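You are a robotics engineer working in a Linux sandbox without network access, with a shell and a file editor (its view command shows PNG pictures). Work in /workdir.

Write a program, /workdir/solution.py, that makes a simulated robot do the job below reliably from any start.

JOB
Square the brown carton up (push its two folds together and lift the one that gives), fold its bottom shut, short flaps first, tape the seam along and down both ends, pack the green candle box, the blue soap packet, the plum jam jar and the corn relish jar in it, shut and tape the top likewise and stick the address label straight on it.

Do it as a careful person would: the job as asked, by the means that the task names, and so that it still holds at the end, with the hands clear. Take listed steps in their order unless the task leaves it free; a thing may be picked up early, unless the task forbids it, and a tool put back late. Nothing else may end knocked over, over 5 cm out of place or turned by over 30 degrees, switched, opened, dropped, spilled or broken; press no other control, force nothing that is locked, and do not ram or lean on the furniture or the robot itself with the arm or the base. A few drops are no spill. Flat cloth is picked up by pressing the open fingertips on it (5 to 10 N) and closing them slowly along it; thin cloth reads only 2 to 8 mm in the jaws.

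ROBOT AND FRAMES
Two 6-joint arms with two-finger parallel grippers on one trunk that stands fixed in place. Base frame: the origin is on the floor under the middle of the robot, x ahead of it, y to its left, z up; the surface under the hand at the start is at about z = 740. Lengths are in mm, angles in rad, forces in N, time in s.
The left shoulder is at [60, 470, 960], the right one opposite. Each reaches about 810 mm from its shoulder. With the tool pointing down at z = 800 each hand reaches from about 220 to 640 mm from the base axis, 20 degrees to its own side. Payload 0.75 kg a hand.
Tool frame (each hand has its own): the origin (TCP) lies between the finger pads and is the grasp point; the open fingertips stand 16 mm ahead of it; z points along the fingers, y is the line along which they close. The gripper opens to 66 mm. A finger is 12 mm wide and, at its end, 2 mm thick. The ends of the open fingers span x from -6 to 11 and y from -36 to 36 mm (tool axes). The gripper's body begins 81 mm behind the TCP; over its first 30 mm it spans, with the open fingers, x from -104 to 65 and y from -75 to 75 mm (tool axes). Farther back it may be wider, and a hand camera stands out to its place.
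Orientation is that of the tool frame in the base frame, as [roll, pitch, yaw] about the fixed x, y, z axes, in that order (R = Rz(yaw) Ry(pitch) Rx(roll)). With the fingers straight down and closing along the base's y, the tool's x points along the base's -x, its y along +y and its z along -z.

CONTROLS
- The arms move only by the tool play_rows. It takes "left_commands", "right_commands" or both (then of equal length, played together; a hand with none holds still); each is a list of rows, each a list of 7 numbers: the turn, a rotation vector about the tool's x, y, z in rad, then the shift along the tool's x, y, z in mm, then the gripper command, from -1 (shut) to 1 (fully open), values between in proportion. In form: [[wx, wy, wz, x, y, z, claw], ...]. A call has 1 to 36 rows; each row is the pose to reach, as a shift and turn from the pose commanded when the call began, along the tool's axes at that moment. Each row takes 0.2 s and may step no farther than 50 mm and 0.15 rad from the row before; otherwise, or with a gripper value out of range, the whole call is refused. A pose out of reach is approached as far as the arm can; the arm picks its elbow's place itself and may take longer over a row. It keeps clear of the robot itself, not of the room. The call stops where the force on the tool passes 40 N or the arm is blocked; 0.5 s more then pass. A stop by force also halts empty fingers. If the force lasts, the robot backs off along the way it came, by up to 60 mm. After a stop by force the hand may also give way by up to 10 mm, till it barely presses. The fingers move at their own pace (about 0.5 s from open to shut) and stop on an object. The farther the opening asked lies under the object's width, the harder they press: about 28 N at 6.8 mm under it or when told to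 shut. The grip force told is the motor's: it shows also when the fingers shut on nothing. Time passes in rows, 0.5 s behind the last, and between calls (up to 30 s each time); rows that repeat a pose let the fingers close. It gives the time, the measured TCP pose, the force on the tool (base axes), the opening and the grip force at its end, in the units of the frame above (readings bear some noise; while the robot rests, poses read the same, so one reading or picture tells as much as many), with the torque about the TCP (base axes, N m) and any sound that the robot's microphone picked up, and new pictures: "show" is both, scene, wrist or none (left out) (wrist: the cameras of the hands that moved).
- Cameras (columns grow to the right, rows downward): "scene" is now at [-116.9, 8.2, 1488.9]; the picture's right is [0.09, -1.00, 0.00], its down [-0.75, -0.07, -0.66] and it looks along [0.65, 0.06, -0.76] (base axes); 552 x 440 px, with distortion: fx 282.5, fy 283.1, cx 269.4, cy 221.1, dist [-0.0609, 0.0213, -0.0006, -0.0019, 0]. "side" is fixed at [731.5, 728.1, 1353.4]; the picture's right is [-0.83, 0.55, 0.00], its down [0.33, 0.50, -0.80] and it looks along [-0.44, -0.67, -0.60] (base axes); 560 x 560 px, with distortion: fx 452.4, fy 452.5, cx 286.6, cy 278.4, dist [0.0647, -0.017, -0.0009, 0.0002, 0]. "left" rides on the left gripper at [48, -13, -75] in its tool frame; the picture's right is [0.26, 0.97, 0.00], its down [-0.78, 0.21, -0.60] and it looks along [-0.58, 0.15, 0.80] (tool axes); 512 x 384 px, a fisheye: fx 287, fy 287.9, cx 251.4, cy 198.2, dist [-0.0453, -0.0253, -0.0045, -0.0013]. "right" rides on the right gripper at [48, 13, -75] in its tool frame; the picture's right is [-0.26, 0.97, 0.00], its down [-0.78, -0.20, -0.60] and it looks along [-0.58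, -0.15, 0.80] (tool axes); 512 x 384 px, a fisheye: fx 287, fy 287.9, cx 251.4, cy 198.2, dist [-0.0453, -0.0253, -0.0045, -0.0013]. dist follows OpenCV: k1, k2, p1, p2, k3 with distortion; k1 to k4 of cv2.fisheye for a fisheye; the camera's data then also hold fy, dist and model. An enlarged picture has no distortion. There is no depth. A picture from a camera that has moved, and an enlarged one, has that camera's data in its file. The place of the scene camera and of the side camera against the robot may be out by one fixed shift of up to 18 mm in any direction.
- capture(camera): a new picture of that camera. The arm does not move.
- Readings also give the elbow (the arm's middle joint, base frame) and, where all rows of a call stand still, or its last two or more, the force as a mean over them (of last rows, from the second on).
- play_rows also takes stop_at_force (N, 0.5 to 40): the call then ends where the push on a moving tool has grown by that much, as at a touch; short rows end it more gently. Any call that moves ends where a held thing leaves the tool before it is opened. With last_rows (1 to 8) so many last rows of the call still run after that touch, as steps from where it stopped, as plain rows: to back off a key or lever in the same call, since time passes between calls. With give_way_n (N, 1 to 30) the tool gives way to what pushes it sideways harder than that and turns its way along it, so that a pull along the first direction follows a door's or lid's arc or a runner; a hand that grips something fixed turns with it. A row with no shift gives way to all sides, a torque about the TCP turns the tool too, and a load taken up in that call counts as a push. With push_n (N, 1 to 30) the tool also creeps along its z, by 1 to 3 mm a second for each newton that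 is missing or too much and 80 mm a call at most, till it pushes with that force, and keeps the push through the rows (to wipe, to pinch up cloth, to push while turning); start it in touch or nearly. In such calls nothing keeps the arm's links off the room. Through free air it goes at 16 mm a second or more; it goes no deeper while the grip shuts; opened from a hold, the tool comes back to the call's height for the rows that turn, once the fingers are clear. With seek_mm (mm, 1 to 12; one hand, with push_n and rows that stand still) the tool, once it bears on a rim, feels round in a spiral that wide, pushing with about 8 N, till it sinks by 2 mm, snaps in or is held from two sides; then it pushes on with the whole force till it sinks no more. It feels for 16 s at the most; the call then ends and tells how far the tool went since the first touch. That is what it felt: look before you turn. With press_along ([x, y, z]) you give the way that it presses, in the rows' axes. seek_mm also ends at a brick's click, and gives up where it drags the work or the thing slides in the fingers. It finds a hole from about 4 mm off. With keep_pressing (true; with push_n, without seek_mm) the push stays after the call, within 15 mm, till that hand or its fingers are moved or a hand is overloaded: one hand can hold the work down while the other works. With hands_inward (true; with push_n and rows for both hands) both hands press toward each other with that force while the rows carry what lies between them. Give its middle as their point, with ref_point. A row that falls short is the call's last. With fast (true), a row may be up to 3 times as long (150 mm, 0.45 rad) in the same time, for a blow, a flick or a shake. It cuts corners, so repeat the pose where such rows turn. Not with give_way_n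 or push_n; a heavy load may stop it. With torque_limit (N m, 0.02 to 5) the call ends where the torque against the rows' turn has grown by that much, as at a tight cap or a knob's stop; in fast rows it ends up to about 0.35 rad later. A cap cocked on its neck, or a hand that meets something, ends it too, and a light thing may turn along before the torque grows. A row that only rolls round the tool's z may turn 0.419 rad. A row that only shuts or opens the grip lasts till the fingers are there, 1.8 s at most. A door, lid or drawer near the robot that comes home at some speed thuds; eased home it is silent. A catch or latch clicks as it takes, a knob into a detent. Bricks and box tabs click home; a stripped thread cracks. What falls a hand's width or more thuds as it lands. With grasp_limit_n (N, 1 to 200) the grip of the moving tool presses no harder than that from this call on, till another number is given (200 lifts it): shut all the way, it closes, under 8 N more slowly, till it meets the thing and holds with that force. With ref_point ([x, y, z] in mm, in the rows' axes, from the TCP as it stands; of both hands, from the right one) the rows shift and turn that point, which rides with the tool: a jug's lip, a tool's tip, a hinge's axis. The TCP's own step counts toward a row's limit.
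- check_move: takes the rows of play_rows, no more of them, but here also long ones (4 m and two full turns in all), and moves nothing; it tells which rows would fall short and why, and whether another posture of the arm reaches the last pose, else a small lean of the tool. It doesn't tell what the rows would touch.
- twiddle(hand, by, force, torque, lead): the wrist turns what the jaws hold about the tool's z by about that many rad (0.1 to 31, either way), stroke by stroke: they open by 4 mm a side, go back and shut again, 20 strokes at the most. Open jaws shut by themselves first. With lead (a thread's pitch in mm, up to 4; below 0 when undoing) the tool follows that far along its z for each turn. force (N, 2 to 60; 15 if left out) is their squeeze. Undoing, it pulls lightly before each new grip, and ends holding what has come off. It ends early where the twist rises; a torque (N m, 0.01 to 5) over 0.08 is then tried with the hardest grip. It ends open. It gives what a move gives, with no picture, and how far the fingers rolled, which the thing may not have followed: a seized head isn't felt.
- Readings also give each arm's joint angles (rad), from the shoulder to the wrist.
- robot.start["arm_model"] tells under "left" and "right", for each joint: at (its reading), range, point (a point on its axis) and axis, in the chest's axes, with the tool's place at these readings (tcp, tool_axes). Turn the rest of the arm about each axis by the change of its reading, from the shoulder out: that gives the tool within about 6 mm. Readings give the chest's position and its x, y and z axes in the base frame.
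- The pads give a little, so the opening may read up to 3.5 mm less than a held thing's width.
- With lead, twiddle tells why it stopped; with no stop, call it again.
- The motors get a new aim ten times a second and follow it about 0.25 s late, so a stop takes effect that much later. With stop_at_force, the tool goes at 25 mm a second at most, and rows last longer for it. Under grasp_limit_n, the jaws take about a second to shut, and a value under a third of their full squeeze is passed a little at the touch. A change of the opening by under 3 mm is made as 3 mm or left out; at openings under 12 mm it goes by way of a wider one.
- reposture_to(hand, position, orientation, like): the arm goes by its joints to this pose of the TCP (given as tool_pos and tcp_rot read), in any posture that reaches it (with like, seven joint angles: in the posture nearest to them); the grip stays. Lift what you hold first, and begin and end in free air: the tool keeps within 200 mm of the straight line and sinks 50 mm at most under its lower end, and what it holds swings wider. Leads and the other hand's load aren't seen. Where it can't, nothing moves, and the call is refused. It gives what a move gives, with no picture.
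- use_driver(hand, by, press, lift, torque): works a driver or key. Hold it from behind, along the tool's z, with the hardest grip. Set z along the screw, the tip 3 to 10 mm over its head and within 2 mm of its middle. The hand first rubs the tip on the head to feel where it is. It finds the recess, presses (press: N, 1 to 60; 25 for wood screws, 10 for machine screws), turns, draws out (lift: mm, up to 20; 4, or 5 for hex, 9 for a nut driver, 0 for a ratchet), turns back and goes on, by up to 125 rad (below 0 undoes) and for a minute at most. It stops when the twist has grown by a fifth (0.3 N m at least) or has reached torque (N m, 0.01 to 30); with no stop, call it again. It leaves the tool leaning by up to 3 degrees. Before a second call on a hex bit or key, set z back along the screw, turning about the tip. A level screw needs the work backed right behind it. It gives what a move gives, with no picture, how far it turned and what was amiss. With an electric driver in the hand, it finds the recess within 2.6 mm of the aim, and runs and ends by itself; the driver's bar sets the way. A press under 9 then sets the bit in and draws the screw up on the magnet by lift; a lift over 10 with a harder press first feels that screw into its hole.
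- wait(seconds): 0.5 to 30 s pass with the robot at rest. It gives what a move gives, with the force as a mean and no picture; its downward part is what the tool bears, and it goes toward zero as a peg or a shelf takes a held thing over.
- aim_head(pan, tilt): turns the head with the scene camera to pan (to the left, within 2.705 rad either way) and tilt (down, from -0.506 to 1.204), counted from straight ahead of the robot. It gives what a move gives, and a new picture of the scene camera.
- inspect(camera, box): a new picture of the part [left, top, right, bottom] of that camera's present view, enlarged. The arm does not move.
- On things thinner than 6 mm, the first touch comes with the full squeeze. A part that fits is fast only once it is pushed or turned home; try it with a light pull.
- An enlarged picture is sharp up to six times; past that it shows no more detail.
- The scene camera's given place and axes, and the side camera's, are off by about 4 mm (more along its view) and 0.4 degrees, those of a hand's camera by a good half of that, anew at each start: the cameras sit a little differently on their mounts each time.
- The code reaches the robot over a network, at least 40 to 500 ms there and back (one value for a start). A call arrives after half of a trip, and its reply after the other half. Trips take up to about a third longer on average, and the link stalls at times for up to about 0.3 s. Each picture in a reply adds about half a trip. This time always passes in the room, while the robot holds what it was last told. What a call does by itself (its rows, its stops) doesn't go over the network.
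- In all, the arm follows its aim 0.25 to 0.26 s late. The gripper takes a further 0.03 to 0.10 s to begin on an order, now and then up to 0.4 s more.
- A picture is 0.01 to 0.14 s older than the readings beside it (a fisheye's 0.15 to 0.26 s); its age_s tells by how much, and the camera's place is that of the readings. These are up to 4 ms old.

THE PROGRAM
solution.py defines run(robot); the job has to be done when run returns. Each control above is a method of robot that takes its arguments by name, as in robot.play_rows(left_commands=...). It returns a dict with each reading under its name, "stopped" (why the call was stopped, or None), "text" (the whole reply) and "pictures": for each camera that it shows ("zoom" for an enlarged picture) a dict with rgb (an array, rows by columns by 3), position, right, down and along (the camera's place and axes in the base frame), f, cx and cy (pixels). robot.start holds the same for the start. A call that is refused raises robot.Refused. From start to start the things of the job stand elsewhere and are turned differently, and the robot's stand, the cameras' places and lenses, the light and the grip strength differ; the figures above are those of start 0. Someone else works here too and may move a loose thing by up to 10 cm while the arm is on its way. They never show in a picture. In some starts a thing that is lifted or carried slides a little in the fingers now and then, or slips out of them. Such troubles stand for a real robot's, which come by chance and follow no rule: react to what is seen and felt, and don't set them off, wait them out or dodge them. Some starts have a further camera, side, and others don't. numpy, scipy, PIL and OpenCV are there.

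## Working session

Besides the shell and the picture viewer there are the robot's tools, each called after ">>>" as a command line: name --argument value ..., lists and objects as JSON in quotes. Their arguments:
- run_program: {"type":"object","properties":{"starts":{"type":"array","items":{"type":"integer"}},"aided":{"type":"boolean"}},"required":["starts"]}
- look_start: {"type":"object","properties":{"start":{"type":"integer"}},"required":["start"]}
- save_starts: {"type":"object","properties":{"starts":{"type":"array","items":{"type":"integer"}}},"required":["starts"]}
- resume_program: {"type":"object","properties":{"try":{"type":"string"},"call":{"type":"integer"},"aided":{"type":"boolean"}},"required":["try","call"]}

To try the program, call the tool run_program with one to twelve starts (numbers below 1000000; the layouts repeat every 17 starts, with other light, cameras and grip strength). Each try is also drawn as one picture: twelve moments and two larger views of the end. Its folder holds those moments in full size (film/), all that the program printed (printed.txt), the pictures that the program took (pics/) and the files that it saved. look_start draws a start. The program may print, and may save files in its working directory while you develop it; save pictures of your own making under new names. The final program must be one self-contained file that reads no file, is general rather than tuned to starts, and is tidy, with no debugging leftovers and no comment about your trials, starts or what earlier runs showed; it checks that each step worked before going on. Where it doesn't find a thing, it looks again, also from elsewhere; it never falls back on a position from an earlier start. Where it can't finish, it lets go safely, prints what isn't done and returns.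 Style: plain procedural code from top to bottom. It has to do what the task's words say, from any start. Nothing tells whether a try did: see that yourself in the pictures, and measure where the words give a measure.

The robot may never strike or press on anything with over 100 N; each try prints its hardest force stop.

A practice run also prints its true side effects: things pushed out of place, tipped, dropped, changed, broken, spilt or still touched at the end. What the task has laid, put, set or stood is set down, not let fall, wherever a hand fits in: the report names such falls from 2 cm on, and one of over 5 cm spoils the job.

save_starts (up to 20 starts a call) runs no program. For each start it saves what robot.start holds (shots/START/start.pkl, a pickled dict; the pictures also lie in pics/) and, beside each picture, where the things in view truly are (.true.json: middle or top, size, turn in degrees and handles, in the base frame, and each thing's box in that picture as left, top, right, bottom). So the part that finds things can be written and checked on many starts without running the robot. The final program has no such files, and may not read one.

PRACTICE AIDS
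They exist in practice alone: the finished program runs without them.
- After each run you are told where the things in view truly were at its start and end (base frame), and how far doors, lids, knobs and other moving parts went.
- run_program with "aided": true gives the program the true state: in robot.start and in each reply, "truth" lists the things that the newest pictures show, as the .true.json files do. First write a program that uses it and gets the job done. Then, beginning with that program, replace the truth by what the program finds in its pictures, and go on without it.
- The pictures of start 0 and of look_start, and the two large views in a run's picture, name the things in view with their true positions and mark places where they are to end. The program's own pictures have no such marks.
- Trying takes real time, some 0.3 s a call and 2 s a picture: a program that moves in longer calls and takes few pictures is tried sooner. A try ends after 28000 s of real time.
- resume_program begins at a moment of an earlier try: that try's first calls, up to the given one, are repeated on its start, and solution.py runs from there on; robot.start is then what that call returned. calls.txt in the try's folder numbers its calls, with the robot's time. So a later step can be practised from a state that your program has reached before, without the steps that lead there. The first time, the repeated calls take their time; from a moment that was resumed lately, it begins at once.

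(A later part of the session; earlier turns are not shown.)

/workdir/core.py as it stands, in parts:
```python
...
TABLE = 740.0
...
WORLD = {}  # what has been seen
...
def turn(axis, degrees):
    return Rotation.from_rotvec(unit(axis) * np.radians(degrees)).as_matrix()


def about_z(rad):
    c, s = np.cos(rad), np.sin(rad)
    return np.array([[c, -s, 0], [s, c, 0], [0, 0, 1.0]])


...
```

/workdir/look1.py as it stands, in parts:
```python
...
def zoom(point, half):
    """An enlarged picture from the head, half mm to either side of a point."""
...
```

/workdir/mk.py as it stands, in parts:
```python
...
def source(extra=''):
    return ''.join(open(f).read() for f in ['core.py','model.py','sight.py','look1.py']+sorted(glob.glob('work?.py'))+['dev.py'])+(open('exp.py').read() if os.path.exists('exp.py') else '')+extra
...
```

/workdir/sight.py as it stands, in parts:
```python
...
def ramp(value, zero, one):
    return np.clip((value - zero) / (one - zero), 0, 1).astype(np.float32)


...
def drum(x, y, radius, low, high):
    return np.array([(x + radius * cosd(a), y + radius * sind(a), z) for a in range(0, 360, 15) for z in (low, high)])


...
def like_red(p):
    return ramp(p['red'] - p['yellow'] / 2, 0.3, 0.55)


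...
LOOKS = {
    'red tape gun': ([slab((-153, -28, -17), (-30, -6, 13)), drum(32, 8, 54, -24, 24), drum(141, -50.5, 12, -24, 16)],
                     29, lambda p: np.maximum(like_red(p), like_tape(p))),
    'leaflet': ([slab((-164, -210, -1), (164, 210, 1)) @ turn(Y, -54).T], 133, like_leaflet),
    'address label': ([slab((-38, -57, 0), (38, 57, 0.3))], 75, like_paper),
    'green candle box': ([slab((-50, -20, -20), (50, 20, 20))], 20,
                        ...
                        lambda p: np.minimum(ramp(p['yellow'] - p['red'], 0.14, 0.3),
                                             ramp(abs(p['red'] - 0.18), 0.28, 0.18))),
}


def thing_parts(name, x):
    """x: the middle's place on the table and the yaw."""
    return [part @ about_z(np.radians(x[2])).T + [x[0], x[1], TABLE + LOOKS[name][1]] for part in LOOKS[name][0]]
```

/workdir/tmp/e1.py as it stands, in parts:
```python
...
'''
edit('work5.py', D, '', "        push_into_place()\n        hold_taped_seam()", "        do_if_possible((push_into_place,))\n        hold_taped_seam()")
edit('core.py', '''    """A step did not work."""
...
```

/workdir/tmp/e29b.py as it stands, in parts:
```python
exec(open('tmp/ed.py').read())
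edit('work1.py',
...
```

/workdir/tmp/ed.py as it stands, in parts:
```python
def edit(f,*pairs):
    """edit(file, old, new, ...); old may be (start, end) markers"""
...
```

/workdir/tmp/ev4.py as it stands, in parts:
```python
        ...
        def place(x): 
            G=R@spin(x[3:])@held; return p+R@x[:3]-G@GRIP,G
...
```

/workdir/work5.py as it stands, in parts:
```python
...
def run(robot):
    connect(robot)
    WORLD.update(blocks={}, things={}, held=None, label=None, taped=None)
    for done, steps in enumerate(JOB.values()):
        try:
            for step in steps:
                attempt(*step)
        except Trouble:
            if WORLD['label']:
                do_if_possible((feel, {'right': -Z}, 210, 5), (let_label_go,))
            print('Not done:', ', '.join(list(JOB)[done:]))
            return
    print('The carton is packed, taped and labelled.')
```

```bash
cd /workdir; for f in runs/1[0-4]*/printed.txt; do if grep -q "Not done" $f; then echo "$f: $(head -2 $f | cut -c1-70 | tr '\n' '|')"; fi; done | tail -22; python3 tmp/pic.py 145 270 3 0.85 640 690 720 740 760 900; sed -n 366,473p core.py; sed -n 490,571p core.py; grep -n "'jar'" *.py | grep -v "^fallback\|^final\|^solution" | cut -c1-150; grep -n "LOOKS\|^GOODS" core.py model.py sight.py look1.py work?.py dev.py dry.py | cut -c1-140
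```

```text
runs/120_start156/printed.txt: seal: stopped in row 5 (left hand): the arm was blocked; the commanded|seal: stopped in row 5 (left hand): the arm was blocked; the commanded|
runs/120_start157/printed.txt: seal: stopped in row 4 (left hand): the arm was blocked; the commanded|turn_top_up: stopped in row 24 (left hand): the force on the tool pass|
runs/124_start170/printed.txt: seal: stopped in row 22 (right hand): the arm was blocked; the command|seal: the carton is not to be seen|
runs/145_start270/printed.txt: seal: stopped in row 5 (left hand): the held thing left the tool; the |check_gun: the work does not stay put|
runs/145_start271/printed.txt: pack: stopped in row 6 (left hand): the held thing left the tool; the |pack: the plum jam jar is not to be seen|
# ---------------------------------------------------------------- planning

def block(centre, size, R=np.eye(3)):
    return np.asarray(centre, float), np.asarray(size, float) / 2, R


def distance_to_block(points, thing):
    centre, half, R = thing
    d = np.abs((points - centre) @ R) - half
    return np.linalg.norm(np.maximum(d, 0), axis=-1) + np.minimum(d.max(-1), 0)


ROOM = {'table': block([500, 0, TABLE - 100], [2000, 3000, 200]),
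        'stand': block([-5, 0, 790], [400, 1400, 116])}


def hand_balls(opening):
    """Balls (x, y, z, radius) that stand for the hand, in tool axes."""
    finger = ((-3, 2, 13, 3), (8, 2, 13, 3), (-5, 4, 0, 6), (9, 4, 0, 6), (-10, 7, -20, 8),
              (11, 7, -20, 8), (-17, 13, -42, 10), (13, 13, -42, 10), (0, 12, -62, 16))
    balls = [(x, s * (opening / 2 + y), z, r) for s in (1, -1) for x, y, z, r in finger]
    balls += [(x, s * y, -87, 14) for s in (1, -1) for x in (-10, 10) for y in (12, 37, 62)]
    balls += [(49, 0, -75, 16), (-45, 0, -110, 15), (-76, 0, -103, 25), (-100, 0, -103, 25),
              (0, 0, -122, 33), (0, 0, -160, 33), (0, 0, -200, 33)]
    return np.array(balls, float)


def hand_room(key, thing):
    """How far the hand keeps from a block."""
    balls = hand_balls(key[2])
    return (distance_to_block(key[0] + balls[:, :3] @ key[1].T, thing) - balls[:, 3]).min()


def arm_balls(hand, Q, opening):
    """Centres and radii of the balls that stand for the arm and its load in the postures Q."""
    Q, s = np.atleast_2d(Q), -SIDE[hand]
    upper = Rotation.from_euler('ZY', np.c_[s * Q[:, 0], Q[:, 1]])
    fore = Rotation.from_euler('ZY', np.c_[s * Q[:, 0], Q[:, 1] + Q[:, 2]])
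    R = (fore * Rotation.from_euler('ZYZ', np.c_[s * Q[:, 3], Q[:, 4], s * Q[:, 5]])).as_matrix()
    elbow = (shoulder(hand) + upper.apply(ELBOW))[:, None]
    wrist = elbow + fore.apply(FOREARM * Z)[:, None]
    balls = hand_balls(opening)
    if ARM[hand]['load'] is not None:
        balls = np.vstack([balls, ARM[hand]['load']])
    t = np.arange(1, 7)[None, :, None] / 6
    centres = [wrist + np.einsum('nij,mj->nmi', R, balls[:, :3] + HAND * Z),
               wrist + (elbow - wrist) * t, elbow + (shoulder(hand) - elbow) * t[:, :3]]
    return np.concatenate(centres, 1), np.r_[balls[:, 3], 40, 40, 28, 28, 30, 40, 35, 35, 35]


def clearances(hand, Q, opening, skip=()):
    """For each thing, how far the arm keeps from it in each of the postures Q."""
    centres, radii = arm_balls(hand, Q, opening)
    out = {}
    for name, thing in {**ROOM, **WORLD['blocks']}.items():
        if name not in skip:
            out[name] = (distance_to_block(centres, thing) - radii).min(1)
    if 'arm' not in skip:
        other = HANDS[hand == 'left']
        theirs, their_radii = arm_balls(other, ARM[other]['q'], aim(other)[2])
        d = np.linalg.norm(centres[:, :, None] - theirs, axis=3) - radii[:, None] - their_radii
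        out['arm'] = d.min((1, 2)) - 10
    return out


def clearance(hand, Q, opening, skip=()):
    return np.array(list(clearances(hand, Q, opening, skip).values()))


def trace(hand, keys, q):
    """The postures along the keys from q on, or None where the arm cannot follow."""
    out = [q]
    for position, R, _ in divide({hand: keys}, 30, 7)[hand]:
        q = inverse(hand, position, R, out[-1])
        if q is None or np.abs(q - out[-1]).max() > 0.6:
            return None
        out.append(q)
    return np.array(out)


def rate(hand, options, skip=('carton', 'arm'), held=False):
    """Of some lists of keys, the one with most to spare: its marks, number and first posture.

    With held, the arm has to begin in the kind of posture that it has now.
    """
    found = [(-1000, None, None)]
    for i, keys in enumerate(options):
        for q in postures(hand, *keys[0][:2]) if keys else ():
            change = np.abs(q - ARM[hand]['q'])
            Q = None if held and change[3:].max() > 1.5 else trace(hand, keys, q)
            if Q is None:
                continue
            room = clearances(hand, Q, max(k[2] for k in keys), skip)
            room['table'] = 2.5 * room['table'] + 15
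            room = np.min(list(room.values()))
            spare = min(0.2, *map(joint_margin, Q))
            bent = min(0.35, np.abs(Q[:, 4]).min(), 1.5 * (Q[:, 2].min() - CRANK))
            found.append((50 * spare + 30 * bent + min(room, 15) - 0.25 * change.sum() - 0.1 * i, i, q))
    return max(found, key=lambda f: f[0])


def choose(hand, options, skip=('carton', 'arm'), held=False):
    _, number, q = rate(hand, options, skip, held)
    if q is None:
        raise Trouble(f'the {hand} hand cannot get at its work')
    return number, q



def free_way(hand, goal, opening):
    """Postures that lead round the things to the goal posture."""
    start, rng, best = ARM[hand]['q'], np.random.default_rng(0), None
    room_start, room_goal = clearance(hand, [start, goal], opening).T[:, :, None] - 2
    for i in range(500):
        spread = min(0.5, 0.1 + i / 300) * np.array([0.7, 0.6, 0.7, 1, 1, 1])
        vias = [np.clip(start + (goal - start) * t + rng.normal([0, -0.15, 0, 0, 0, 0], spread),
                        LIMITS[:, 0] + 0.1, LIMITS[:, 1] - 0.1)
                for t in ([], [0.5], [0.1, 0.9])[min(i, 1 + i % 2)]]
        nodes = [start, *vias, goal]
        path = np.vstack([joint_line(a, b) for a, b in zip(nodes, nodes[1:])])
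        need = np.minimum(25, np.minimum(room_start + 60 * np.abs(path - start).max(1),
                                         room_goal + 60 * np.abs(path - goal).max(1)))
        lack = max(0, (need - clearance(hand, path, opening)).max())
        twist = np.abs(np.diff(path[:, 3]))[np.abs(path[1:, 4]) < 0.2].sum()
        cost = len(path) + 20 * lack + 8 * twist
        if best is None or cost < best[0]:
            best = cost, lack, path
        if best[1] == 0 and (i == 0 or i > 40):
            break
    if best[1] > 15:
        raise Trouble(f'no free way for the {hand} hand')
    return best[2]


def travel(hand, goal, opening, step=48):
    """Go round the things to the goal posture."""
    ARM[hand]['bias'] = np.zeros(6)
    for _ in range(5):
        path = free_way(hand, goal, max(opening, aim(hand)[2]))
        try:
            move(hand, *[(*forward(hand, q), opening) for q in path], step=step, bend=8)
        except Trouble as trouble:
            if 'fell short' not in str(trouble):
                raise
        if np.abs(joints(hand) - goal).max() < 0.3:
            return
        ARM[hand]['q'] = read_posture(hand)
    raise Trouble(f'the {hand} arm does not take the posture')


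def approach(options, look, skip=('carton', 'arm')):
    """Bring each hand to the start of its best list of keys, look again, and return the lists.

    options gives each hand a function that makes the lists from what was last seen.
    """
    for _ in range(4):
        picked = {}
        for hand, make in options.items():
            lists = make()
            picked[hand], q = choose(hand, lists, skip)
            travel(hand, q, lists[picked[hand]][0][2])
        look()
        keys = {hand: make()[picked[hand]] for hand, make in options.items()}
        if all(k and np.linalg.norm(k[0][0] - aim(h)[0]) < 18 and trace(h, k, ARM[h]['q']) is not None
               for h, k in keys.items()):
            play({h: k[:1] for h, k in keys.items()})
            settle(*keys)
            return keys
    raise Trouble('the work does not stay put')


def bend_elbow(hand):
    """An outstretched arm has to be drawn in by its joints."""
    q = joints(hand) - ARM[hand]['offset']
    q = q + (0.8 - q[2]) * np.array([0, -0.6, 1, 0, -0.4, 0])
    position, R = forward(hand, q)
    LINK['reply'] = LINK['robot'].reposture_to(hand=hand, position=position.tolist(), like=np.insert(q, 2, 0).tolist(),
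                                               orientation=Rotation.from_matrix(R).as_euler('xyz').tolist())
    adopt(hand)


def park(*hands):
    """Stand clear of the work and of the head camera's view."""
    for hand in hands:
        if joints(hand)[2] < CRANK + 0.18:
            bend_elbow(hand)
        out = heading(15 * SIDE[hand])
        position = shoulder(hand) + 260 * out + 130 * Z
        q = max(postures(hand, position, leaning(out, 0, -1)), key=joint_margin)
        travel(hand, q, aim(hand)[2])
dev.py:64:    log(f"   saw {name.split()[-2:][0]} {x.round()} m {match:.2f}", *(['err', np.r_[x[:2] - t['centre'][:2], 0 if 'jar' in name else wrap(x[
look1.py:194:    if 'jar' in name:
look1.py:200:                         [30, 30, 0.1 if 'jar' in name else 15], reach)
look1.py:212:    return [0] if 'jar' in name else yaw + np.arange(-80, 81, 16) / (1 if name in GOODS else 1.6)
work3.py:134:    yaws = range(0, 360, 30) if 'jar' in name else WORLD['things'][name][1] + np.array([0, 180])
work3.py:170:    start, radius = WORLD['things'][name][0], np.hypot(*GOODS[name][:2]) / 2 - 8 * ('jar' in name)
work3.py:243:    close = 'jar' not in name and distance_to_block(WORLD['things'][name][0], (centre, half, R)) < 70
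model.py:9:GOODS = {'green candle box': (100, 40, 40), 'blue soap packet': (70, 45, 30),
sight.py:235:LOOKS = {
sight.py:254:    return [part @ about_z(np.radians(x[2])).T + [x[0], x[1], TABLE + LOOKS[name][1]] for part in LOOKS[name][0]]
look1.py:180:    centre, R = np.array([x[0], x[1], TABLE + LOOKS[name][1]]), turn(Z, x[2])
look1.py:192:    likeness = LOOKS[name][2](picture)
work2.py:127:    parts = [*LOOKS['red tape gun'][0][:2], slab((32, -50, -24), (125, -40, 24))]
work2.py:138:    signs = evidence(picture, LOOKS['red tape gun'][2](picture))
work4.py:84:    up = (RIM['upright'] + 2 - TABLE - LOOKS['address label'][1]) * Z
```

View /workdir/tmp/m.png

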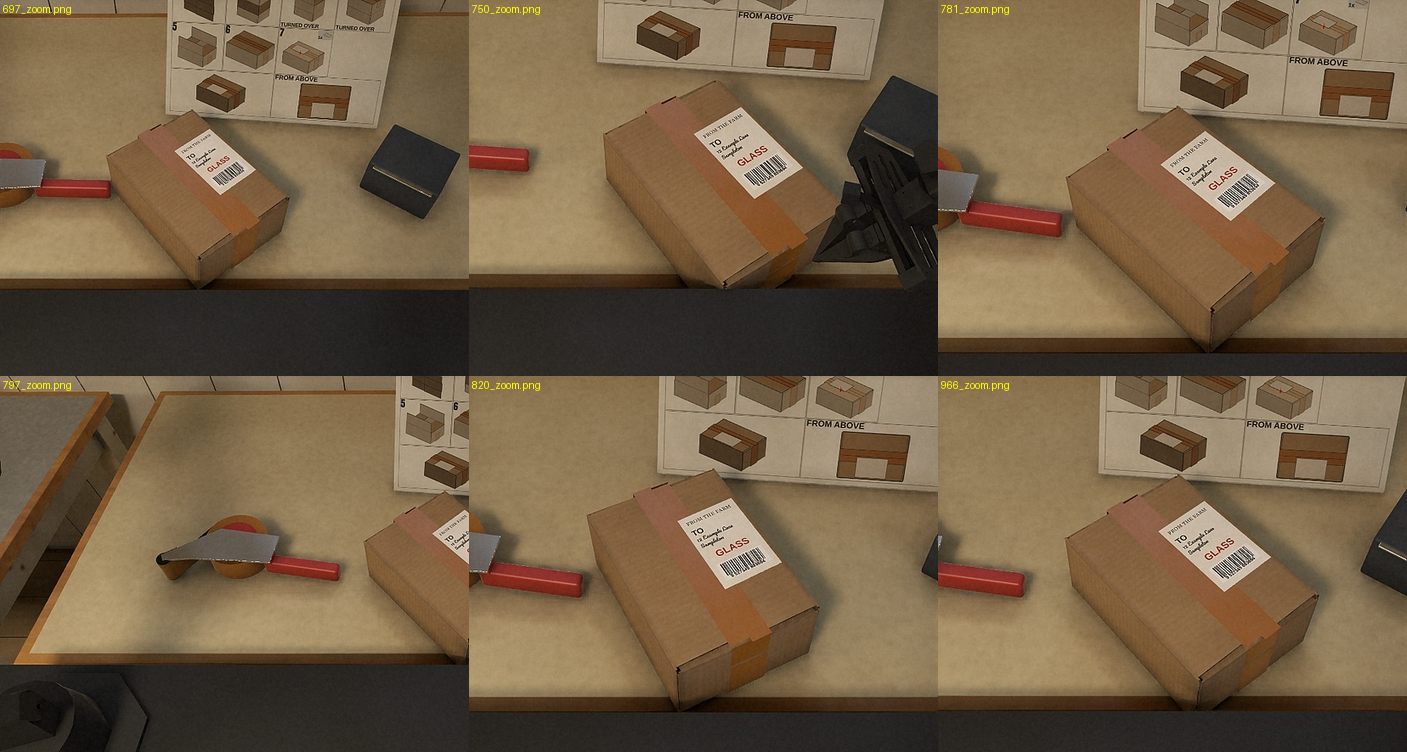

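```bash
cd /workdir; sed -n 8,123p sight.py; grep -n "def leaning\|def slanting\|def tips_at\|def axes\|def divide" -A9 core.py | cut -c1-140; sed -n 55,70p dev.py; grep -ln "develop(" tmp/*.py | tail -5; cat mk.py; cat runs/145_start271/pics/438_zoom.json; sed -n 35,68p dry.py | cut -c1-200
```

```text
def project(picture, points):
    d = (points - picture['position']) @ picture['axes']
    return picture['middle'] + picture['f'] * d[..., :2] / np.maximum(d[..., 2:], 20)


def on_plane(picture, pixels, height):
    flat = (np.asarray(pixels, float) - picture['middle']) / picture['f']
    rays = flat @ picture['axes'][:, :2].T + picture['axes'][:, 2]
    return picture['position'] + rays * (height - picture['position'][2]) / rays[..., 2:]


def colour_cast(red, yellow):
    """Card is redder than the table by a fixed step; how far it is off its usual colour is the camera's doing."""
    hue = red - yellow / 3
    card = max(np.arange(0.02, 0.28, 0.01), key=lambda c: np.prod([np.mean(abs(hue - h) < 0.025) for h in (c, c - 0.1)]))
    return np.median(np.c_[red, yellow][abs(hue - card) < 0.03], 0) - [0.255, 0.345]


def develop(reply, camera):
    """Free a picture of distortion and colour cast, and split it into redness, yellowness and brightness."""
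    raw = reply['pictures'][camera]
    rgb, f, middle = np.asarray(raw['rgb']), raw['f'], np.array([raw['cx'], raw['cy']])
    if raw.get('model') == 'fisheye':
        lens = np.array([[f, 0, middle[0]], [0, raw['fy'], middle[1]], [0, 0, 1.0]])
        f, middle = 260.0, np.array([340.0, 240.0])
        plain = np.array([[f, 0, middle[0]], [0, f, middle[1]], [0, 0, 1.0]])
        rgb = cv2.fisheye.undistortImage(rgb, lens, np.array(raw['dist'], float), None, plain, (680, 480))
    red, green, blue = cv2.split(np.log(cv2.GaussianBlur(rgb.astype(np.float32), (0, 0), 0.8) + 4))
    red, yellow, light = red - green, green - blue, np.exp(np.maximum(np.maximum(red, green), blue))
    light /= np.percentile(light, 90)
    if camera not in CASTS:
        CASTS[camera] = colour_cast(red[light > 0.5], yellow[light > 0.5]).astype(np.float32)
    return {'position': np.array(raw['position'], float), 'f': f, 'middle': middle,
            'axes': np.c_[raw['right'], raw['down'], raw['along']], 'rgb': rgb, 'size': np.array(red.shape[::-1]),
            'red': red - CASTS[camera][0], 'yellow': yellow - CASTS[camera][1], 'light': light}


def ramp(value, zero, one):
    return np.clip((value - zero) / (one - zero), 0, 1).astype(np.float32)


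def evidence(picture, likeness):
    """What is dark or colourful, and unlike the thing, may be in front of it."""
    red, yellow, light = picture['red'], picture['yellow'], picture['light']
    hidden = (light < np.where(yellow < 0.13, 0.52, 0.33)) | (abs(red - 0.18) > 0.24) | (yellow > 0.58)
    hidden = cv2.morphologyEx((hidden & (likeness < 0.5)).astype(np.uint8), cv2.MORPH_OPEN, np.ones((5, 5)))
    return ((2 * likeness - 1) * (1 - cv2.dilate(hidden, np.ones((5, 5))))).astype(np.float32)


def sample(image, pixels):
    return cv2.remap(image, pixels.astype(np.float32), None, cv2.INTER_LINEAR)


def outline(picture, parts):
    """Points on the parts' joint outline, as weights on their corners, and its outward normals."""
    hulls, first = [], 0
    for part in parts:
        hulls.append(first + cv2.convexHull(project(picture, part).astype(np.float32), returnPoints=False)[:, 0])
        first += len(part)
    corners = np.vstack(parts)
    pixels = project(picture, corners)
    start, end = np.concatenate(hulls), np.concatenate([np.roll(h, -1) for h in hulls])
    along = pixels[end] - pixels[start]
    length = np.linalg.norm(along, axis=1) + 1e-6
    total = np.cumsum(np.minimum(length, 600))
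    marks = np.arange(2, total[-1], 4)
    edge = np.searchsorted(total, marks)
    share = ((total[edge] - marks) / np.minimum(length, 600)[edge])[:, None]
    weights = np.eye(first)[start[edge]] * share + np.eye(first)[end[edge]] * (1 - share)
    normals = (along[:, ::-1] * [1, -1] / length[:, None])[edge]
    beside = project(picture, weights @ corners)[:, None] + normals[:, None] * [[2.5], [5], [8]]
    outer = sample(1 - silhouette(picture, parts), beside).min(1) > 0.9
    return weights[outer], normals[outer]


def find_edges(signs, pixels, normals, reach):
    """How far along each normal the thing's edge lies, and how clear it is.

    An edge against what may hide the thing counts only where it lies outside the outline.
    """
    offsets = np.arange(-reach - 4, reach + 4.1, 0.5)
    sums = np.cumsum(sample(signs, pixels[:, None] + normals[:, None] * offsets[:, None]), 1)
    inside, outside = (sums[:, 8:-8] - sums[:, :-16]) / 8, (sums[:, 16:] - sums[:, 8:-8]) / 8
    offsets = offsets[8:-8] - 0.25
    filled = sums[:, 8:-8] - sums[:, [sums.shape[1] // 2]] > 1.4 * offsets
    clear = np.minimum(inside, 0.6 * (filled & (offsets > -1)) - outside)
    best = np.argmax((inside - outside) * (clear > 0.25) - 0.3 * abs(offsets) / reach, 1)
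    return offsets[best], ramp(clear[np.arange(len(best)), best], 0.25, 0.6)


def fit(picture, signs, model, guess, spread, reaches=(24, 16, 10, 6, 4, 4)):
    """Fit model(x) to the evidence, with x about guess give or take spread.

    Returns x, its inverse covariance and the share of the outline in view that lies on an edge.
    """
    guess, spread = np.array(guess, float), np.array(spread, float)
    x, certainty, match = guess, np.eye(len(guess)), 0
    for reach in reaches:
        weights, normals = outline(picture, model(x))
        if len(weights) < 8:
            return guess, np.diag(spread**-2), 0
        pixels, *moved = (project(picture, weights @ np.vstack(model(x + d)))
                          for d in (0, *np.diag(spread / 100)))
        slopes = 100 * np.sum((moved - pixels) * normals, -1).T
        miss, clear = find_edges(signs, pixels, normals, reach)
        step = np.zeros(len(x))
        for width in (reach / 2, reach / 3, reach / 5, reach / 5):
            trust = clear / (1 + ((miss - slopes @ step) / width)**2)**2 / 6
            certainty = slopes.T * trust @ slopes + np.eye(len(x))
            step = np.linalg.solve(certainty, slopes.T * trust @ miss + (guess - x) / spread)
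        x = x + step * spread
        in_view = abs(sample(signs, pixels[:, None] + normals[:, None] * [[-3], [3]])).min(1) > 0
        match = np.sum(in_view * clear * (abs(miss - slopes @ step) < 2.5)) / (in_view.sum() + 8)
    return x, certainty / np.outer(spread, spread), match
83:def axes(z, y):
84-    """Tool axes with the fingers along z, closing as nearly as can be along y."""
85-    z = unit(z)
86-    y = unit(y - z * (y @ z))
87-    return np.column_stack([np.cross(y, z), y, z])
88-
89-
90:def leaning(toward, lean, flip=1):
91-    """Fingers down, tips leaning one way and side by side; flip=1 turns the camera that way."""
92-    return axes(toward * sind(lean) - Z * cosd(lean), flip * np.cross(toward, Z))
93-
94-
95:def tips_at(point, R, opening, finger=0):
96-    """The key that puts one fingertip (finger=1 or -1, along y) or their middle at a point."""
97-    return point - R @ [2, finger * (opening / 2 + 1), 16], R, opening
98-
99-
100-def shifted(key, shift, opening=None):
101-    return key[0] + shift, key[1], key[2] if opening is None else opening
102-
103-
104-def blend(a, b, t):
--
109:def divide(paths, step, bend):
110-    """Cut paths that are played together into steps of at most that length and angle."""
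111-    out = {h: [] for h in paths}
112-    for i in range(1, len(next(iter(paths.values())))):
113-        size = max(max(np.linalg.norm(p[i][0] - p[i - 1][0]) / step,
114-                       angle_between(p[i][1], p[i - 1][1]) / bend) for p in paths.values())
115-        n = max(1, int(np.ceil(size - 1e-6)))
116-        for h, p in paths.items():
117-            out[h] += [blend(p[i - 1], p[i], (j + 1) / n) for j in range(n)]
118-    return out
    wall = ws[0] if ws else WORLD['box']['wall']; u = -heading(t['yaw']); c = np.array(t['centre'])
    if state == 'upright': u, wall = -u, 180 - wall
    m = c - 85 * cosd(wall) * u if t['tilt'] < 45 else c - 86.7 * (u * cosd(wall) + np.cross(Z, u) * sind(wall))
    return m, u, wall, (f"tilt={t['tilt']} z={t['foot_top_z'][0]:.0f} " if t['tilt'] not in (0, 90) or round(t['foot_top_z'][0]) not in (740, 741, 742, 825, 826) else '') + s
def saw_carton(x, match):
    t = true_carton()
    log(f"look {x[:2].round()} yaw {x[3]:.0f} wall {x[4]:.0f} m {match:.2f}", *(['err', np.r_[x[:2] - t[0][:2], wrap(x[3] - yaw_of(t[1])), x[4] - t[2]].round(), t[3]] if t else []))
def saw_thing(name, x, match):
    t = {t['name']: t for t in LINK.get('last_truth', [])}.get(name)
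    log(f"   saw {name.split()[-2:][0]} {x.round()} m {match:.2f}", *(['err', np.r_[x[:2] - t['centre'][:2], 0 if 'jar' in name else wrap(x[2] - t['yaw'], 180)].round()] if t else []))
def saw_held(x, match, held):
    t = {t['name']: t for t in LINK.get('last_truth', [])}.get('red tape gun'); p, R = pose('left'); P = lambda v: p + R @ (x[:3] + held @ (v - GRIP)); M = np.array([*box_axes(), Z])
    if t: ec, eh = M @ (P(np.zeros(3)) - t['centre']), M @ (P(np.array([-93.3, -17.2, 0])) - t['handles'][0])
    log(f'   held {x.round()} m {match:.2f} roller', where(P(ROLLER)).round(), *(['err c', ec.round(), 'h', eh.round()] if t else []))
def side_zoom(P, half):
    pic = WORLD.get('side')
tmp/ev2.py
tmp/ev3.py
tmp/ev4.py
tmp/legs.py
tmp/tp.py
"""mk.py FIRST LAST [TRY_FOLDER] : solution.py for the stages FIRST..LAST (resumed at FIRST from that try)"""
import sys,pickle,base64,glob,re,os
ALL=[l.strip() for l in open('stages.txt') if l.strip()]
def source(extra=''):
    return ''.join(open(f).read() for f in ['core.py','model.py','sight.py','look1.py']+sorted(glob.glob('work?.py'))+['dev.py'])+(open('exp.py').read() if os.path.exists('exp.py') else '')+extra
if __name__=='__main__':
    a,b=sys.argv[1:3]; stages=ALL[ALL.index(a):ALL.index(b)+1] if b in ALL else b.split(";")
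    extra=f'\nSTAGES={stages!r}\n'
    if len(sys.argv)>3:
        d=glob.glob(f'runs/{int(sys.argv[3]):03d}_start'+(sys.argv[4] if len(sys.argv)>4 else '*'))[0]; marks=[l for l in open(d+'/log.txt') if '=====' in l]
        line=[l for l in marks if l.split('===== ')[1].strip()==a] or [marks[-1]]
        call=int(line[0][1:].split()[0]); f=open(d+'/state.pkl','rb')
        while True:
            s=pickle.load(f)
            if s[0]==call: break
        extra+=f'CALLS={call}\nSAVED={base64.b64encode(s[1])!r}\n'; print('resume',os.path.basename(d),'call',call,line[0].strip())
    open('solution.py','w').write(source(extra))
{"position": [-119.5, -0.1, 1484.9], "right": [-0.0006, -1.0, 0.0], "down": [-0.7839, 0.0005, -0.6208], "along": [0.6208, -0.0004, -0.7839], "f": 806.0, "cx": 665.0, "cy": 216.6, "age_s": 0.022}        return r
    def width(s,h): return s.M['LINK'].get('dry width') if h=='left' and s.M['LINK'].get('dry width') else 2.5
    def wait(s,seconds): return s.out(seconds)
    def capture(s,camera): return s.out()
    def inspect(s,camera,box): return s.out()
    def aim_head(s,pan,tilt): return s.out()
LEAF=[[f+96,e-210,0] for f,e in zip([640,670,660,670,545,572,560,590,730,730,680,620,610,740,700,570,690],[220,230,170,130,170,230,90,160,130,110,50,170,240,160,120,150,230])]
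def one(n):
    import io,contextlib
    buf=io.StringIO()
    with contextlib.redirect_stdout(buf):
        t=time.time(); R=Fake(n); M={'DRY':True,'VERBOSE':'-v' in sys.argv,'TRUE_LEAFLET':'-l' in sys.argv}; exec(compile(mk.source(f'\nSTAGES={mk.ALL!r}\n'),'sol','exec'),M); R.M=M
        def feel(ds,reach,*a): M['play']({h:[M['shifted'](M['aim'](h),(reach-1 if a else 18 if h=='right' and len(ds)>1 else 10)*d)] for h,d in ds.items()}); return True
        def survey():
            W=M['WORLD']; W.update(blocks={},things={}); M['park'](*K.HANDS); T={t['name']:t for t in R.start['truth']}; t=T['brown carton']; u=-K.heading(t['yaw'])
            M['set_box'](state='lying',middle=np.array(t['centre'])-85*u,u=u,wall=2.2,folds=[0]*4)
            for k in (*M['GOODS'],'red tape gun','address label'): M['set_thing'](k,[*T[k]['centre'][:2],T[k]['yaw']])
            M['set_thing']('leaflet',LEAF[n]); M['choose_station']()
        for k in ('calibrate','look_at_carton','look_at','look_at_goods','look_from_hand','look_at_held_gun','likeliest','check_label','glance'): M[k]=lambda *a,**k:None
        M['look_at_held_gun']=lambda *a:True; M['is_bare']=lambda *a:np.zeros(1,bool)
        M['bottom_is_up']=lambda:M['WORLD']['box']['state']=='standing'
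        M['label_slip']=lambda *k:(np.zeros(3),0)
        def grip(name,options,width,*a,g=M['grip']): M['LINK']['dry width']=width; return g(name,options,width,*a)
        def let_go(o,g=M['let_go']): M['LINK']['dry width']=0; return g(o)
        def attempt(step,*a): M['WORLD']['doubts']=[]; return step(*a)
        M.update(grip=grip,let_go=let_go,attempt=attempt)
        M['survey']=survey; exec(open('dry_more.py').read(),M)
        M['feel']=feel; M['squeeze']=lambda:12; M['press_folds']=lambda f:None; M['span']=lambda c=iter(range(0,-1000,-10)):next(c); M['bear']=lambda *a:None; M['run'](R)
    return f"--- {n}: {R.calls} calls {R.r['time']} s, cpu {time.time()-t:.0f} "+' '.join(f'{k}({v})' for k,v in M['LINK'].get('warn',{}).items() if v)+"\n"+buf.getvalue()
if __name__=='__main__':
    from multiprocessing import Pool
    starts=[int(a) for a in sys.argv[1:] if a[0]!='-'] or range(17)
    with Pool(2) as P:
        for s in P.imap(one,starts): print(s,end='')
```

```bash
cd /workdir; export OMP_NUM_THREADS=1; mkdir -p old/ctx29; cp core.py model.py sight.py look1.py work?.py dev.py old/ctx29/; cat > tmp/e29c.py <<'EOF'
exec(open('tmp/ed.py').read())
edit('sight.py',
'''def thing_parts(name, x):
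    """x: the middle's place on the table and the yaw."""
    return [part @ about_z(np.radians(x[2])).T + [x[0], x[1], TABLE + LOOKS[name][1]] for part in LOOKS[name][0]]''',
'''def thing_frame(name, x):
    """x: the middle's place on the table and the yaw."""
    fall, height = FALLS[name][:2] if name in WORLD['fallen'] else (np.eye(3), LOOKS[name][1])
    return np.array([x[0], x[1], TABLE + height]), about_z(np.radians(x[2])) @ fall


def thing_parts(name, x):
    centre, R = thing_frame(name, x)
    return [part @ R.T + centre for part in LOOKS[name][0]]''',
'''                                             ramp(abs(p['red'] - 0.18), 0.28, 0.18))),
}
''',
'''                                             ramp(abs(p['red'] - 0.18), 0.28, 0.18))),
}
# For a thing that has fallen over: how it is turned, its middle's height, points on its top, and how like that a pixel is.
FALLS = {'red tape gun': (turn(X, 180), 27, drum(32, -5, 20, 24, 24), LOOKS['red tape gun'][2]),
         'plum jam jar': (turn(Y, 90), 25, drum(0, 0, 16, 33, 33), lambda p: like_red(p) * ramp(p['yellow'], -0.3, -0.15)),
         'corn relish jar': (turn(Y, 90), 25, drum(0, 0, 16, 33, 33),
                             lambda p: ramp(abs(p['yellow'] - 0.8), 0.55, 0.35))}
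''')
edit('look1.py',
'''    centre, R = np.array([x[0], x[1], TABLE + LOOKS[name][1]]), turn(Z, x[2])''',
'''    centre, R = thing_frame(name, x)''')
edit('work5.py', "WORLD.update(blocks={}, things={}, held=None,", "WORLD.update(blocks={}, things={}, fallen=set(), held=None,")
EOF
python3 tmp/e29c.py; sed -n 95,123p dev.py | cut -c1-220; sed -n 1,20p tmp/ev4.py | cut -c1-220
cat > tmp/lids.py <<'EOF'
import sys,glob,json,numpy as np; from PIL import Image
sys.path.insert(0,'/workdir'); import mk
M={}; exec(compile(mk.source('\nSTAGES=[]\n'),'sol','exec'),M); M['saw_thing']=lambda *a:None; W=M['WORLD']
def load(f):
    j=json.load(open(f[:-3]+'json')); j['rgb']=np.array(Image.open(f).convert('RGB')); cam=f.split('_')[-1][:-4]
    return M['develop']({'pictures':{cam:j}},cam)
def begin(d):
    M['CASTS'].clear(); W.update(blocks={},things={},fallen=set(),box={'state':'lying'}); zs=sorted(glob.glob(d+'/pics/*zoom.png')); load(zs[0])
    ls=sorted(glob.glob(d+'/pics/*left.png')); load(ls[1])
    for f in zs[2:5]:
        p=load(f); place=M['on_plane'](p,p['size']/2,770)
        if place[1]>200: break
    for n in ('red tape gun','plum jam jar','corn relish jar'): M['find'](p,n,place,M['turns_of'](n,-90),400)
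    return p
if __name__=='__main__':
  for d in sorted(glob.glob('runs/145_*')+glob.glob('runs/137_*')):
    p=begin(d); out=d[-3:]
    for n in ('plum jam jar','corn relish jar'):
        if n not in W['things']: continue
        c=W['things'][n][0]; v=M['unit']((p['position']-c)*[1,1,0])
        for P in (c+M['drum'](0,0,16,33,33), np.array([c+24*M['turn'](M['Z'],a)@v+[0,0,28] for a in range(-40,41,10)]), np.array([c+24*M['turn'](M['Z'],a)@v+[0,0,z] for a in range(-60,61,10) for z in (15,-20)])):
            px=M['project'](p,P)[None]; out+=' |'+' '.join(f'{np.median(M["sample"](p[k],px)):5.2f}' for k in ('red','yellow','light'))
        out+='   '
    print(out)
EOF
python3 tmp/lids.py
```

```text
    f = globals()[name]
    def g(*a):
        LINK['stage'] = name
        if not DRY: log('=====', name + '()' + ' ' * (WORLD['box']['state'] == 'upright' and name not in ('shut_top', 'turn_over')) + '#' * (WORLD['box']['state'] == 'upright' and name not in ('shut_top', 'turn_over')));
        return f(*a)
    globals()[name] = g
for _n in 'free_carton square_up stand_up fold_long_flaps shut_top bring_gun take_gun tape_near_end tape_along tape_far_end put_gun_back turn_over'.split(): _staged(_n)
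def finish():
    if not DRY and 'carton' in WORLD['blocks']: log('END'); peek(); peek(True)
def check(hand, keys):
    Q = trace(hand, [aim(hand), *keys], ARM[hand]['q'])
    if Q is None: return
    c = clearances(hand, Q, 22, ('carton',)); c = {n: round(v.min()) for n, v in c.items() if v.min() < 10 and (n != 'stand' or v.min() < -12)}
    m = min(map(joint_margin, Q)); b = np.abs(Q[:, 4]).min()
    if min([0,*[v + 12 * (n in ('stand', 'arm')) - 10 * (n == 'leaflet') for n, v in c.items()]]) < -6 or m < 0.1 or b < 0.15 or Q[:,2].min()-CRANK < 0.35: log(f"   {LINK.get('stage')} option: check {where(keys[-1][0]+ke
def see_roller(P=None):
    if not DRY: (zoom if P is not None and where(P)[0] < 0 else side_zoom)(pose('left')[0] + pose('left')[1] @ WORLD['hold'][0] if P is None else P, 130)
DRY_WIDTH = {'take_gun': 22}
def see_goods():
    if DRY: return
    for t in LINK['robot'].capture(camera='left').get('truth', []):
        if t['name'] in GOODS and t['name'] not in WORLD['blocks']: log('   in', t['name'], where(np.array(t['centre'])).round(), round(wrap(t['yaw'] - yaw_of(WORLD['box']['u']), 180)), t['tilt'])
FAULTS = set()
def fault(tag):
    if tag in FAULTS: FAULTS.remove(tag); raise Trouble('made-up fault ' + tag)
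def see_label(tag):
    if DRY: return
    note(tag); (side_zoom if tag in ('end', 'up 40', 'up 10') else zoom)(pose('right')[0] if tag != 'end' else at(0, 0, 0), 130); t = {t['name']: t for t in LINK['last_truth']}.get('address label')
    if t: log('   label', where(np.array(t['centre'])).round(), round(t['yaw'] - yaw_of(WORLD['box']['u'])), t['tilt'], t['foot_top_z'])
exec(open('tmp/S.py').read())
sys.path.insert(0,'tmp'); from pic import files
ROLLER = np.array([141, -50.5, 0]); GRIP = np.array([-55, -17, -4.0]); held=(turn(Y, 14) @ np.diag([1.0, -1, -1])).T
ims=[]; FIX={'5':np.array([12.7,-14.6,-7.1,-0.3,-0.1,-0.1])}
for d in sys.argv[1:]:
    run,st=d.split('/')[-1].split('_start')
    calls=[int(l[1:].split()[0]) for l in open(d+'/log.txt') if '  held' in l or 'no gun' in l]
    for call,stage,truth,js,box in unpickle(d+'/truth.pkl'):
        T={t['name']:t for t in truth}
        if st not in FIX and stage in('free_carton','square_up'):
            pic=develop(load(files(run,st,[call])[0])); t=T['brown carton']; u=-heading(t['yaw']); m=np.array(t['centre'])-85*u
            x,H,_=camera_error(pic,pic['position'],carton_parts('lying',np.r_[m[:2],TABLE,yaw_of(u),2.2,np.zeros(8)])); FIX[st]=np.linalg.solve(H+np.diag(np.array([10,10,10,.3,.3,.3])**-2),H@x)
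        if call not in calls and call+1 not in calls: continue
        pic=develop(load(files(run,st,[call])[0]))
        if pic['position'][0]>0: continue
        pic=moved(pic,pic['position'],FIX[st]); p,R=forward('left',js['left'][0])
        def place(x): 
            G=R@spin(x[3:])@held; return p+R@x[:3]-G@GRIP,G
        def model(x):
            c,G=place(x); return [part@G.T+c for part in LOOKS['red tape gun'][0][:2]+[slab((32,-50,-24),(125,-40,24))]]
189 | 1.16  0.10  0.97 | 1.24  0.25  0.82 | 0.37  0.13  0.60    | 0.16  0.53  0.82 | 0.26  0.81  0.73 | 0.22  0.76  0.96   
190 | 1.10  0.06  0.96 | 1.19  0.22  0.82 | 0.44  0.13  0.39    | 0.13  0.51  0.78 | 0.29  0.98  0.65 | 0.21  0.75  0.93   
191 | 1.19  0.09  1.03 | 1.19  0.18  0.61 | 0.21  0.03  0.27    | 0.16  0.56  0.72 | 0.17  0.68  0.51 | 0.11  0.19  0.27   
192 | 0.99  0.02  0.73 | 0.15  0.04  0.29 | 0.04  0.02  0.27    | 0.16  0.56  0.65 | 0.04  0.05  0.27 | 0.05  0.04  0.27   
194 | 0.12  0.27  0.84 | 1.05  0.03  0.81 | 0.98  0.03  0.61    | 0.18  0.59  0.67 | 0.27  0.91  0.60 | 0.21  0.73  0.88   
196 | 1.14  0.09  0.97 | 1.20  0.26  0.86 | 0.41  0.14  0.50    | 0.08  0.44  0.96 | 0.28  0.88  0.72 | 0.28  1.07  0.88   
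198 | 1.10  0.03  0.78 | 1.29  0.25  0.55 | 0.46  0.10  0.25    | 0.18  0.59  0.62 | 0.33  1.31  0.49 | 0.22  0.80  0.74   
199 | 1.03  0.00  0.89 | 1.23  0.23  0.63 | 0.41  0.06  0.35    | 0.16  0.55  0.66 | 0.33  1.09  0.54 | 0.27  1.04  0.78   
200 | 1.13  0.09  0.85 | 1.26  0.18  0.77 | 0.59  0.08  0.32    | 0.12  0.48  0.80 | 0.34  1.04  0.58 | 0.27  1.18  0.68   
201 | 0.12  0.24  0.81 | 1.08  0.03  0.89 | 1.07  0.02  0.67    | 0.12  0.49  0.85 | 0.27  0.91  0.69 | 0.21  0.72  0.91   
202 | 1.17  0.08  0.94 | 1.27  0.26  0.80 | 0.35  0.14  0.49    | 0.17  0.56  0.66 | 0.31  1.03  0.57 | 0.25  0.86  0.85   
203 | 1.09  0.03  0.93 | 1.18  0.17  0.70 | 0.42  0.08  0.34    | 0.17  0.56  0.62 | 0.28  0.93  0.52 | 0.27  1.05  0.71   
255 | 1.04  0.01  0.84 | 1.21  0.22  0.59 | 0.43  0.07  0.29    | 0.19  0.58  0.64 | 0.28  0.89  0.66 | 0.25  0.95  0.77   
256 | 1.09  0.08  0.76 | 1.05  0.18  0.64 | 0.44  0.10  0.31    | 0.18  0.58  0.66 | 0.27  0.90  0.67 | 0.28  1.05  0.78   
257 | 1.14  0.07  0.97 | 1.26  0.26  0.80 | 0.33  0.10  0.54    | 0.12  0.49  0.80 | 0.29  0.89  0.72 | 0.22  0.78  0.89   
259 | 1.18  0.09  1.02 | 1.21  0.18  0.56 | 0.23  0.01  0.27    | 0.15  0.55  0.71 | 0.16  0.63  0.43 | 0.11  0.16  0.26   
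261 | 1.16  0.09  1.05 | 1.31  0.21  0.79 | 0.51  0.06  0.41    | 0.15  0.54  0.79 | 0.27  0.96  0.48 | 0.22  0.68  0.69   
263 | 1.19  0.09  1.02 | 1.34  0.32  0.84 | 0.34  0.19  0.44    | 0.12  0.48  0.85 | 0.34  1.09  0.73 | 0.22  0.77  0.97   
264 | 1.16  0.09  0.97 | 1.18  0.25  0.85 | 0.38  0.14  0.50    | 0.09  0.46  0.86 | 0.29  0.88  0.73 | 0.27  1.09  0.87   
265 | 1.11  0.07  0.98 | 1.21  0.26  0.84 | 0.50  0.11  0.39    | 0.11  0.49  0.89 | 0.33  0.95  0.72 | 0.22  0.74  0.98   
266 | 1.00  0.05  0.82 | 1.23  0.23  0.63 | 0.51  0.10  0.28    | 0.19  0.59  0.70 | 0.28  1.31  0.58 | 0.23  0.80  0.78   
268 | 1.09  0.08  0.85 | 1.22  0.18  0.75 | 0.56  0.05  0.32    | 0.12  0.49  0.87 | 0.33  0.99  0.60 | 0.29  1.15  0.70   
270 | 1.18  0.08  0.92 | 1.22  0.26  0.79 | 0.30  0.15  0.47    | 0.16  0.54  0.66 | 0.33  1.18  0.58 | 0.23  0.85  0.84   
271 | 1.09  0.04  0.93 | 1.29  0.23  0.66 | 0.43  0.08  0.36    | 0.19  0.60  0.62 | 0.30  1.05  0.50 | 0.27  1.04  0.71   
```

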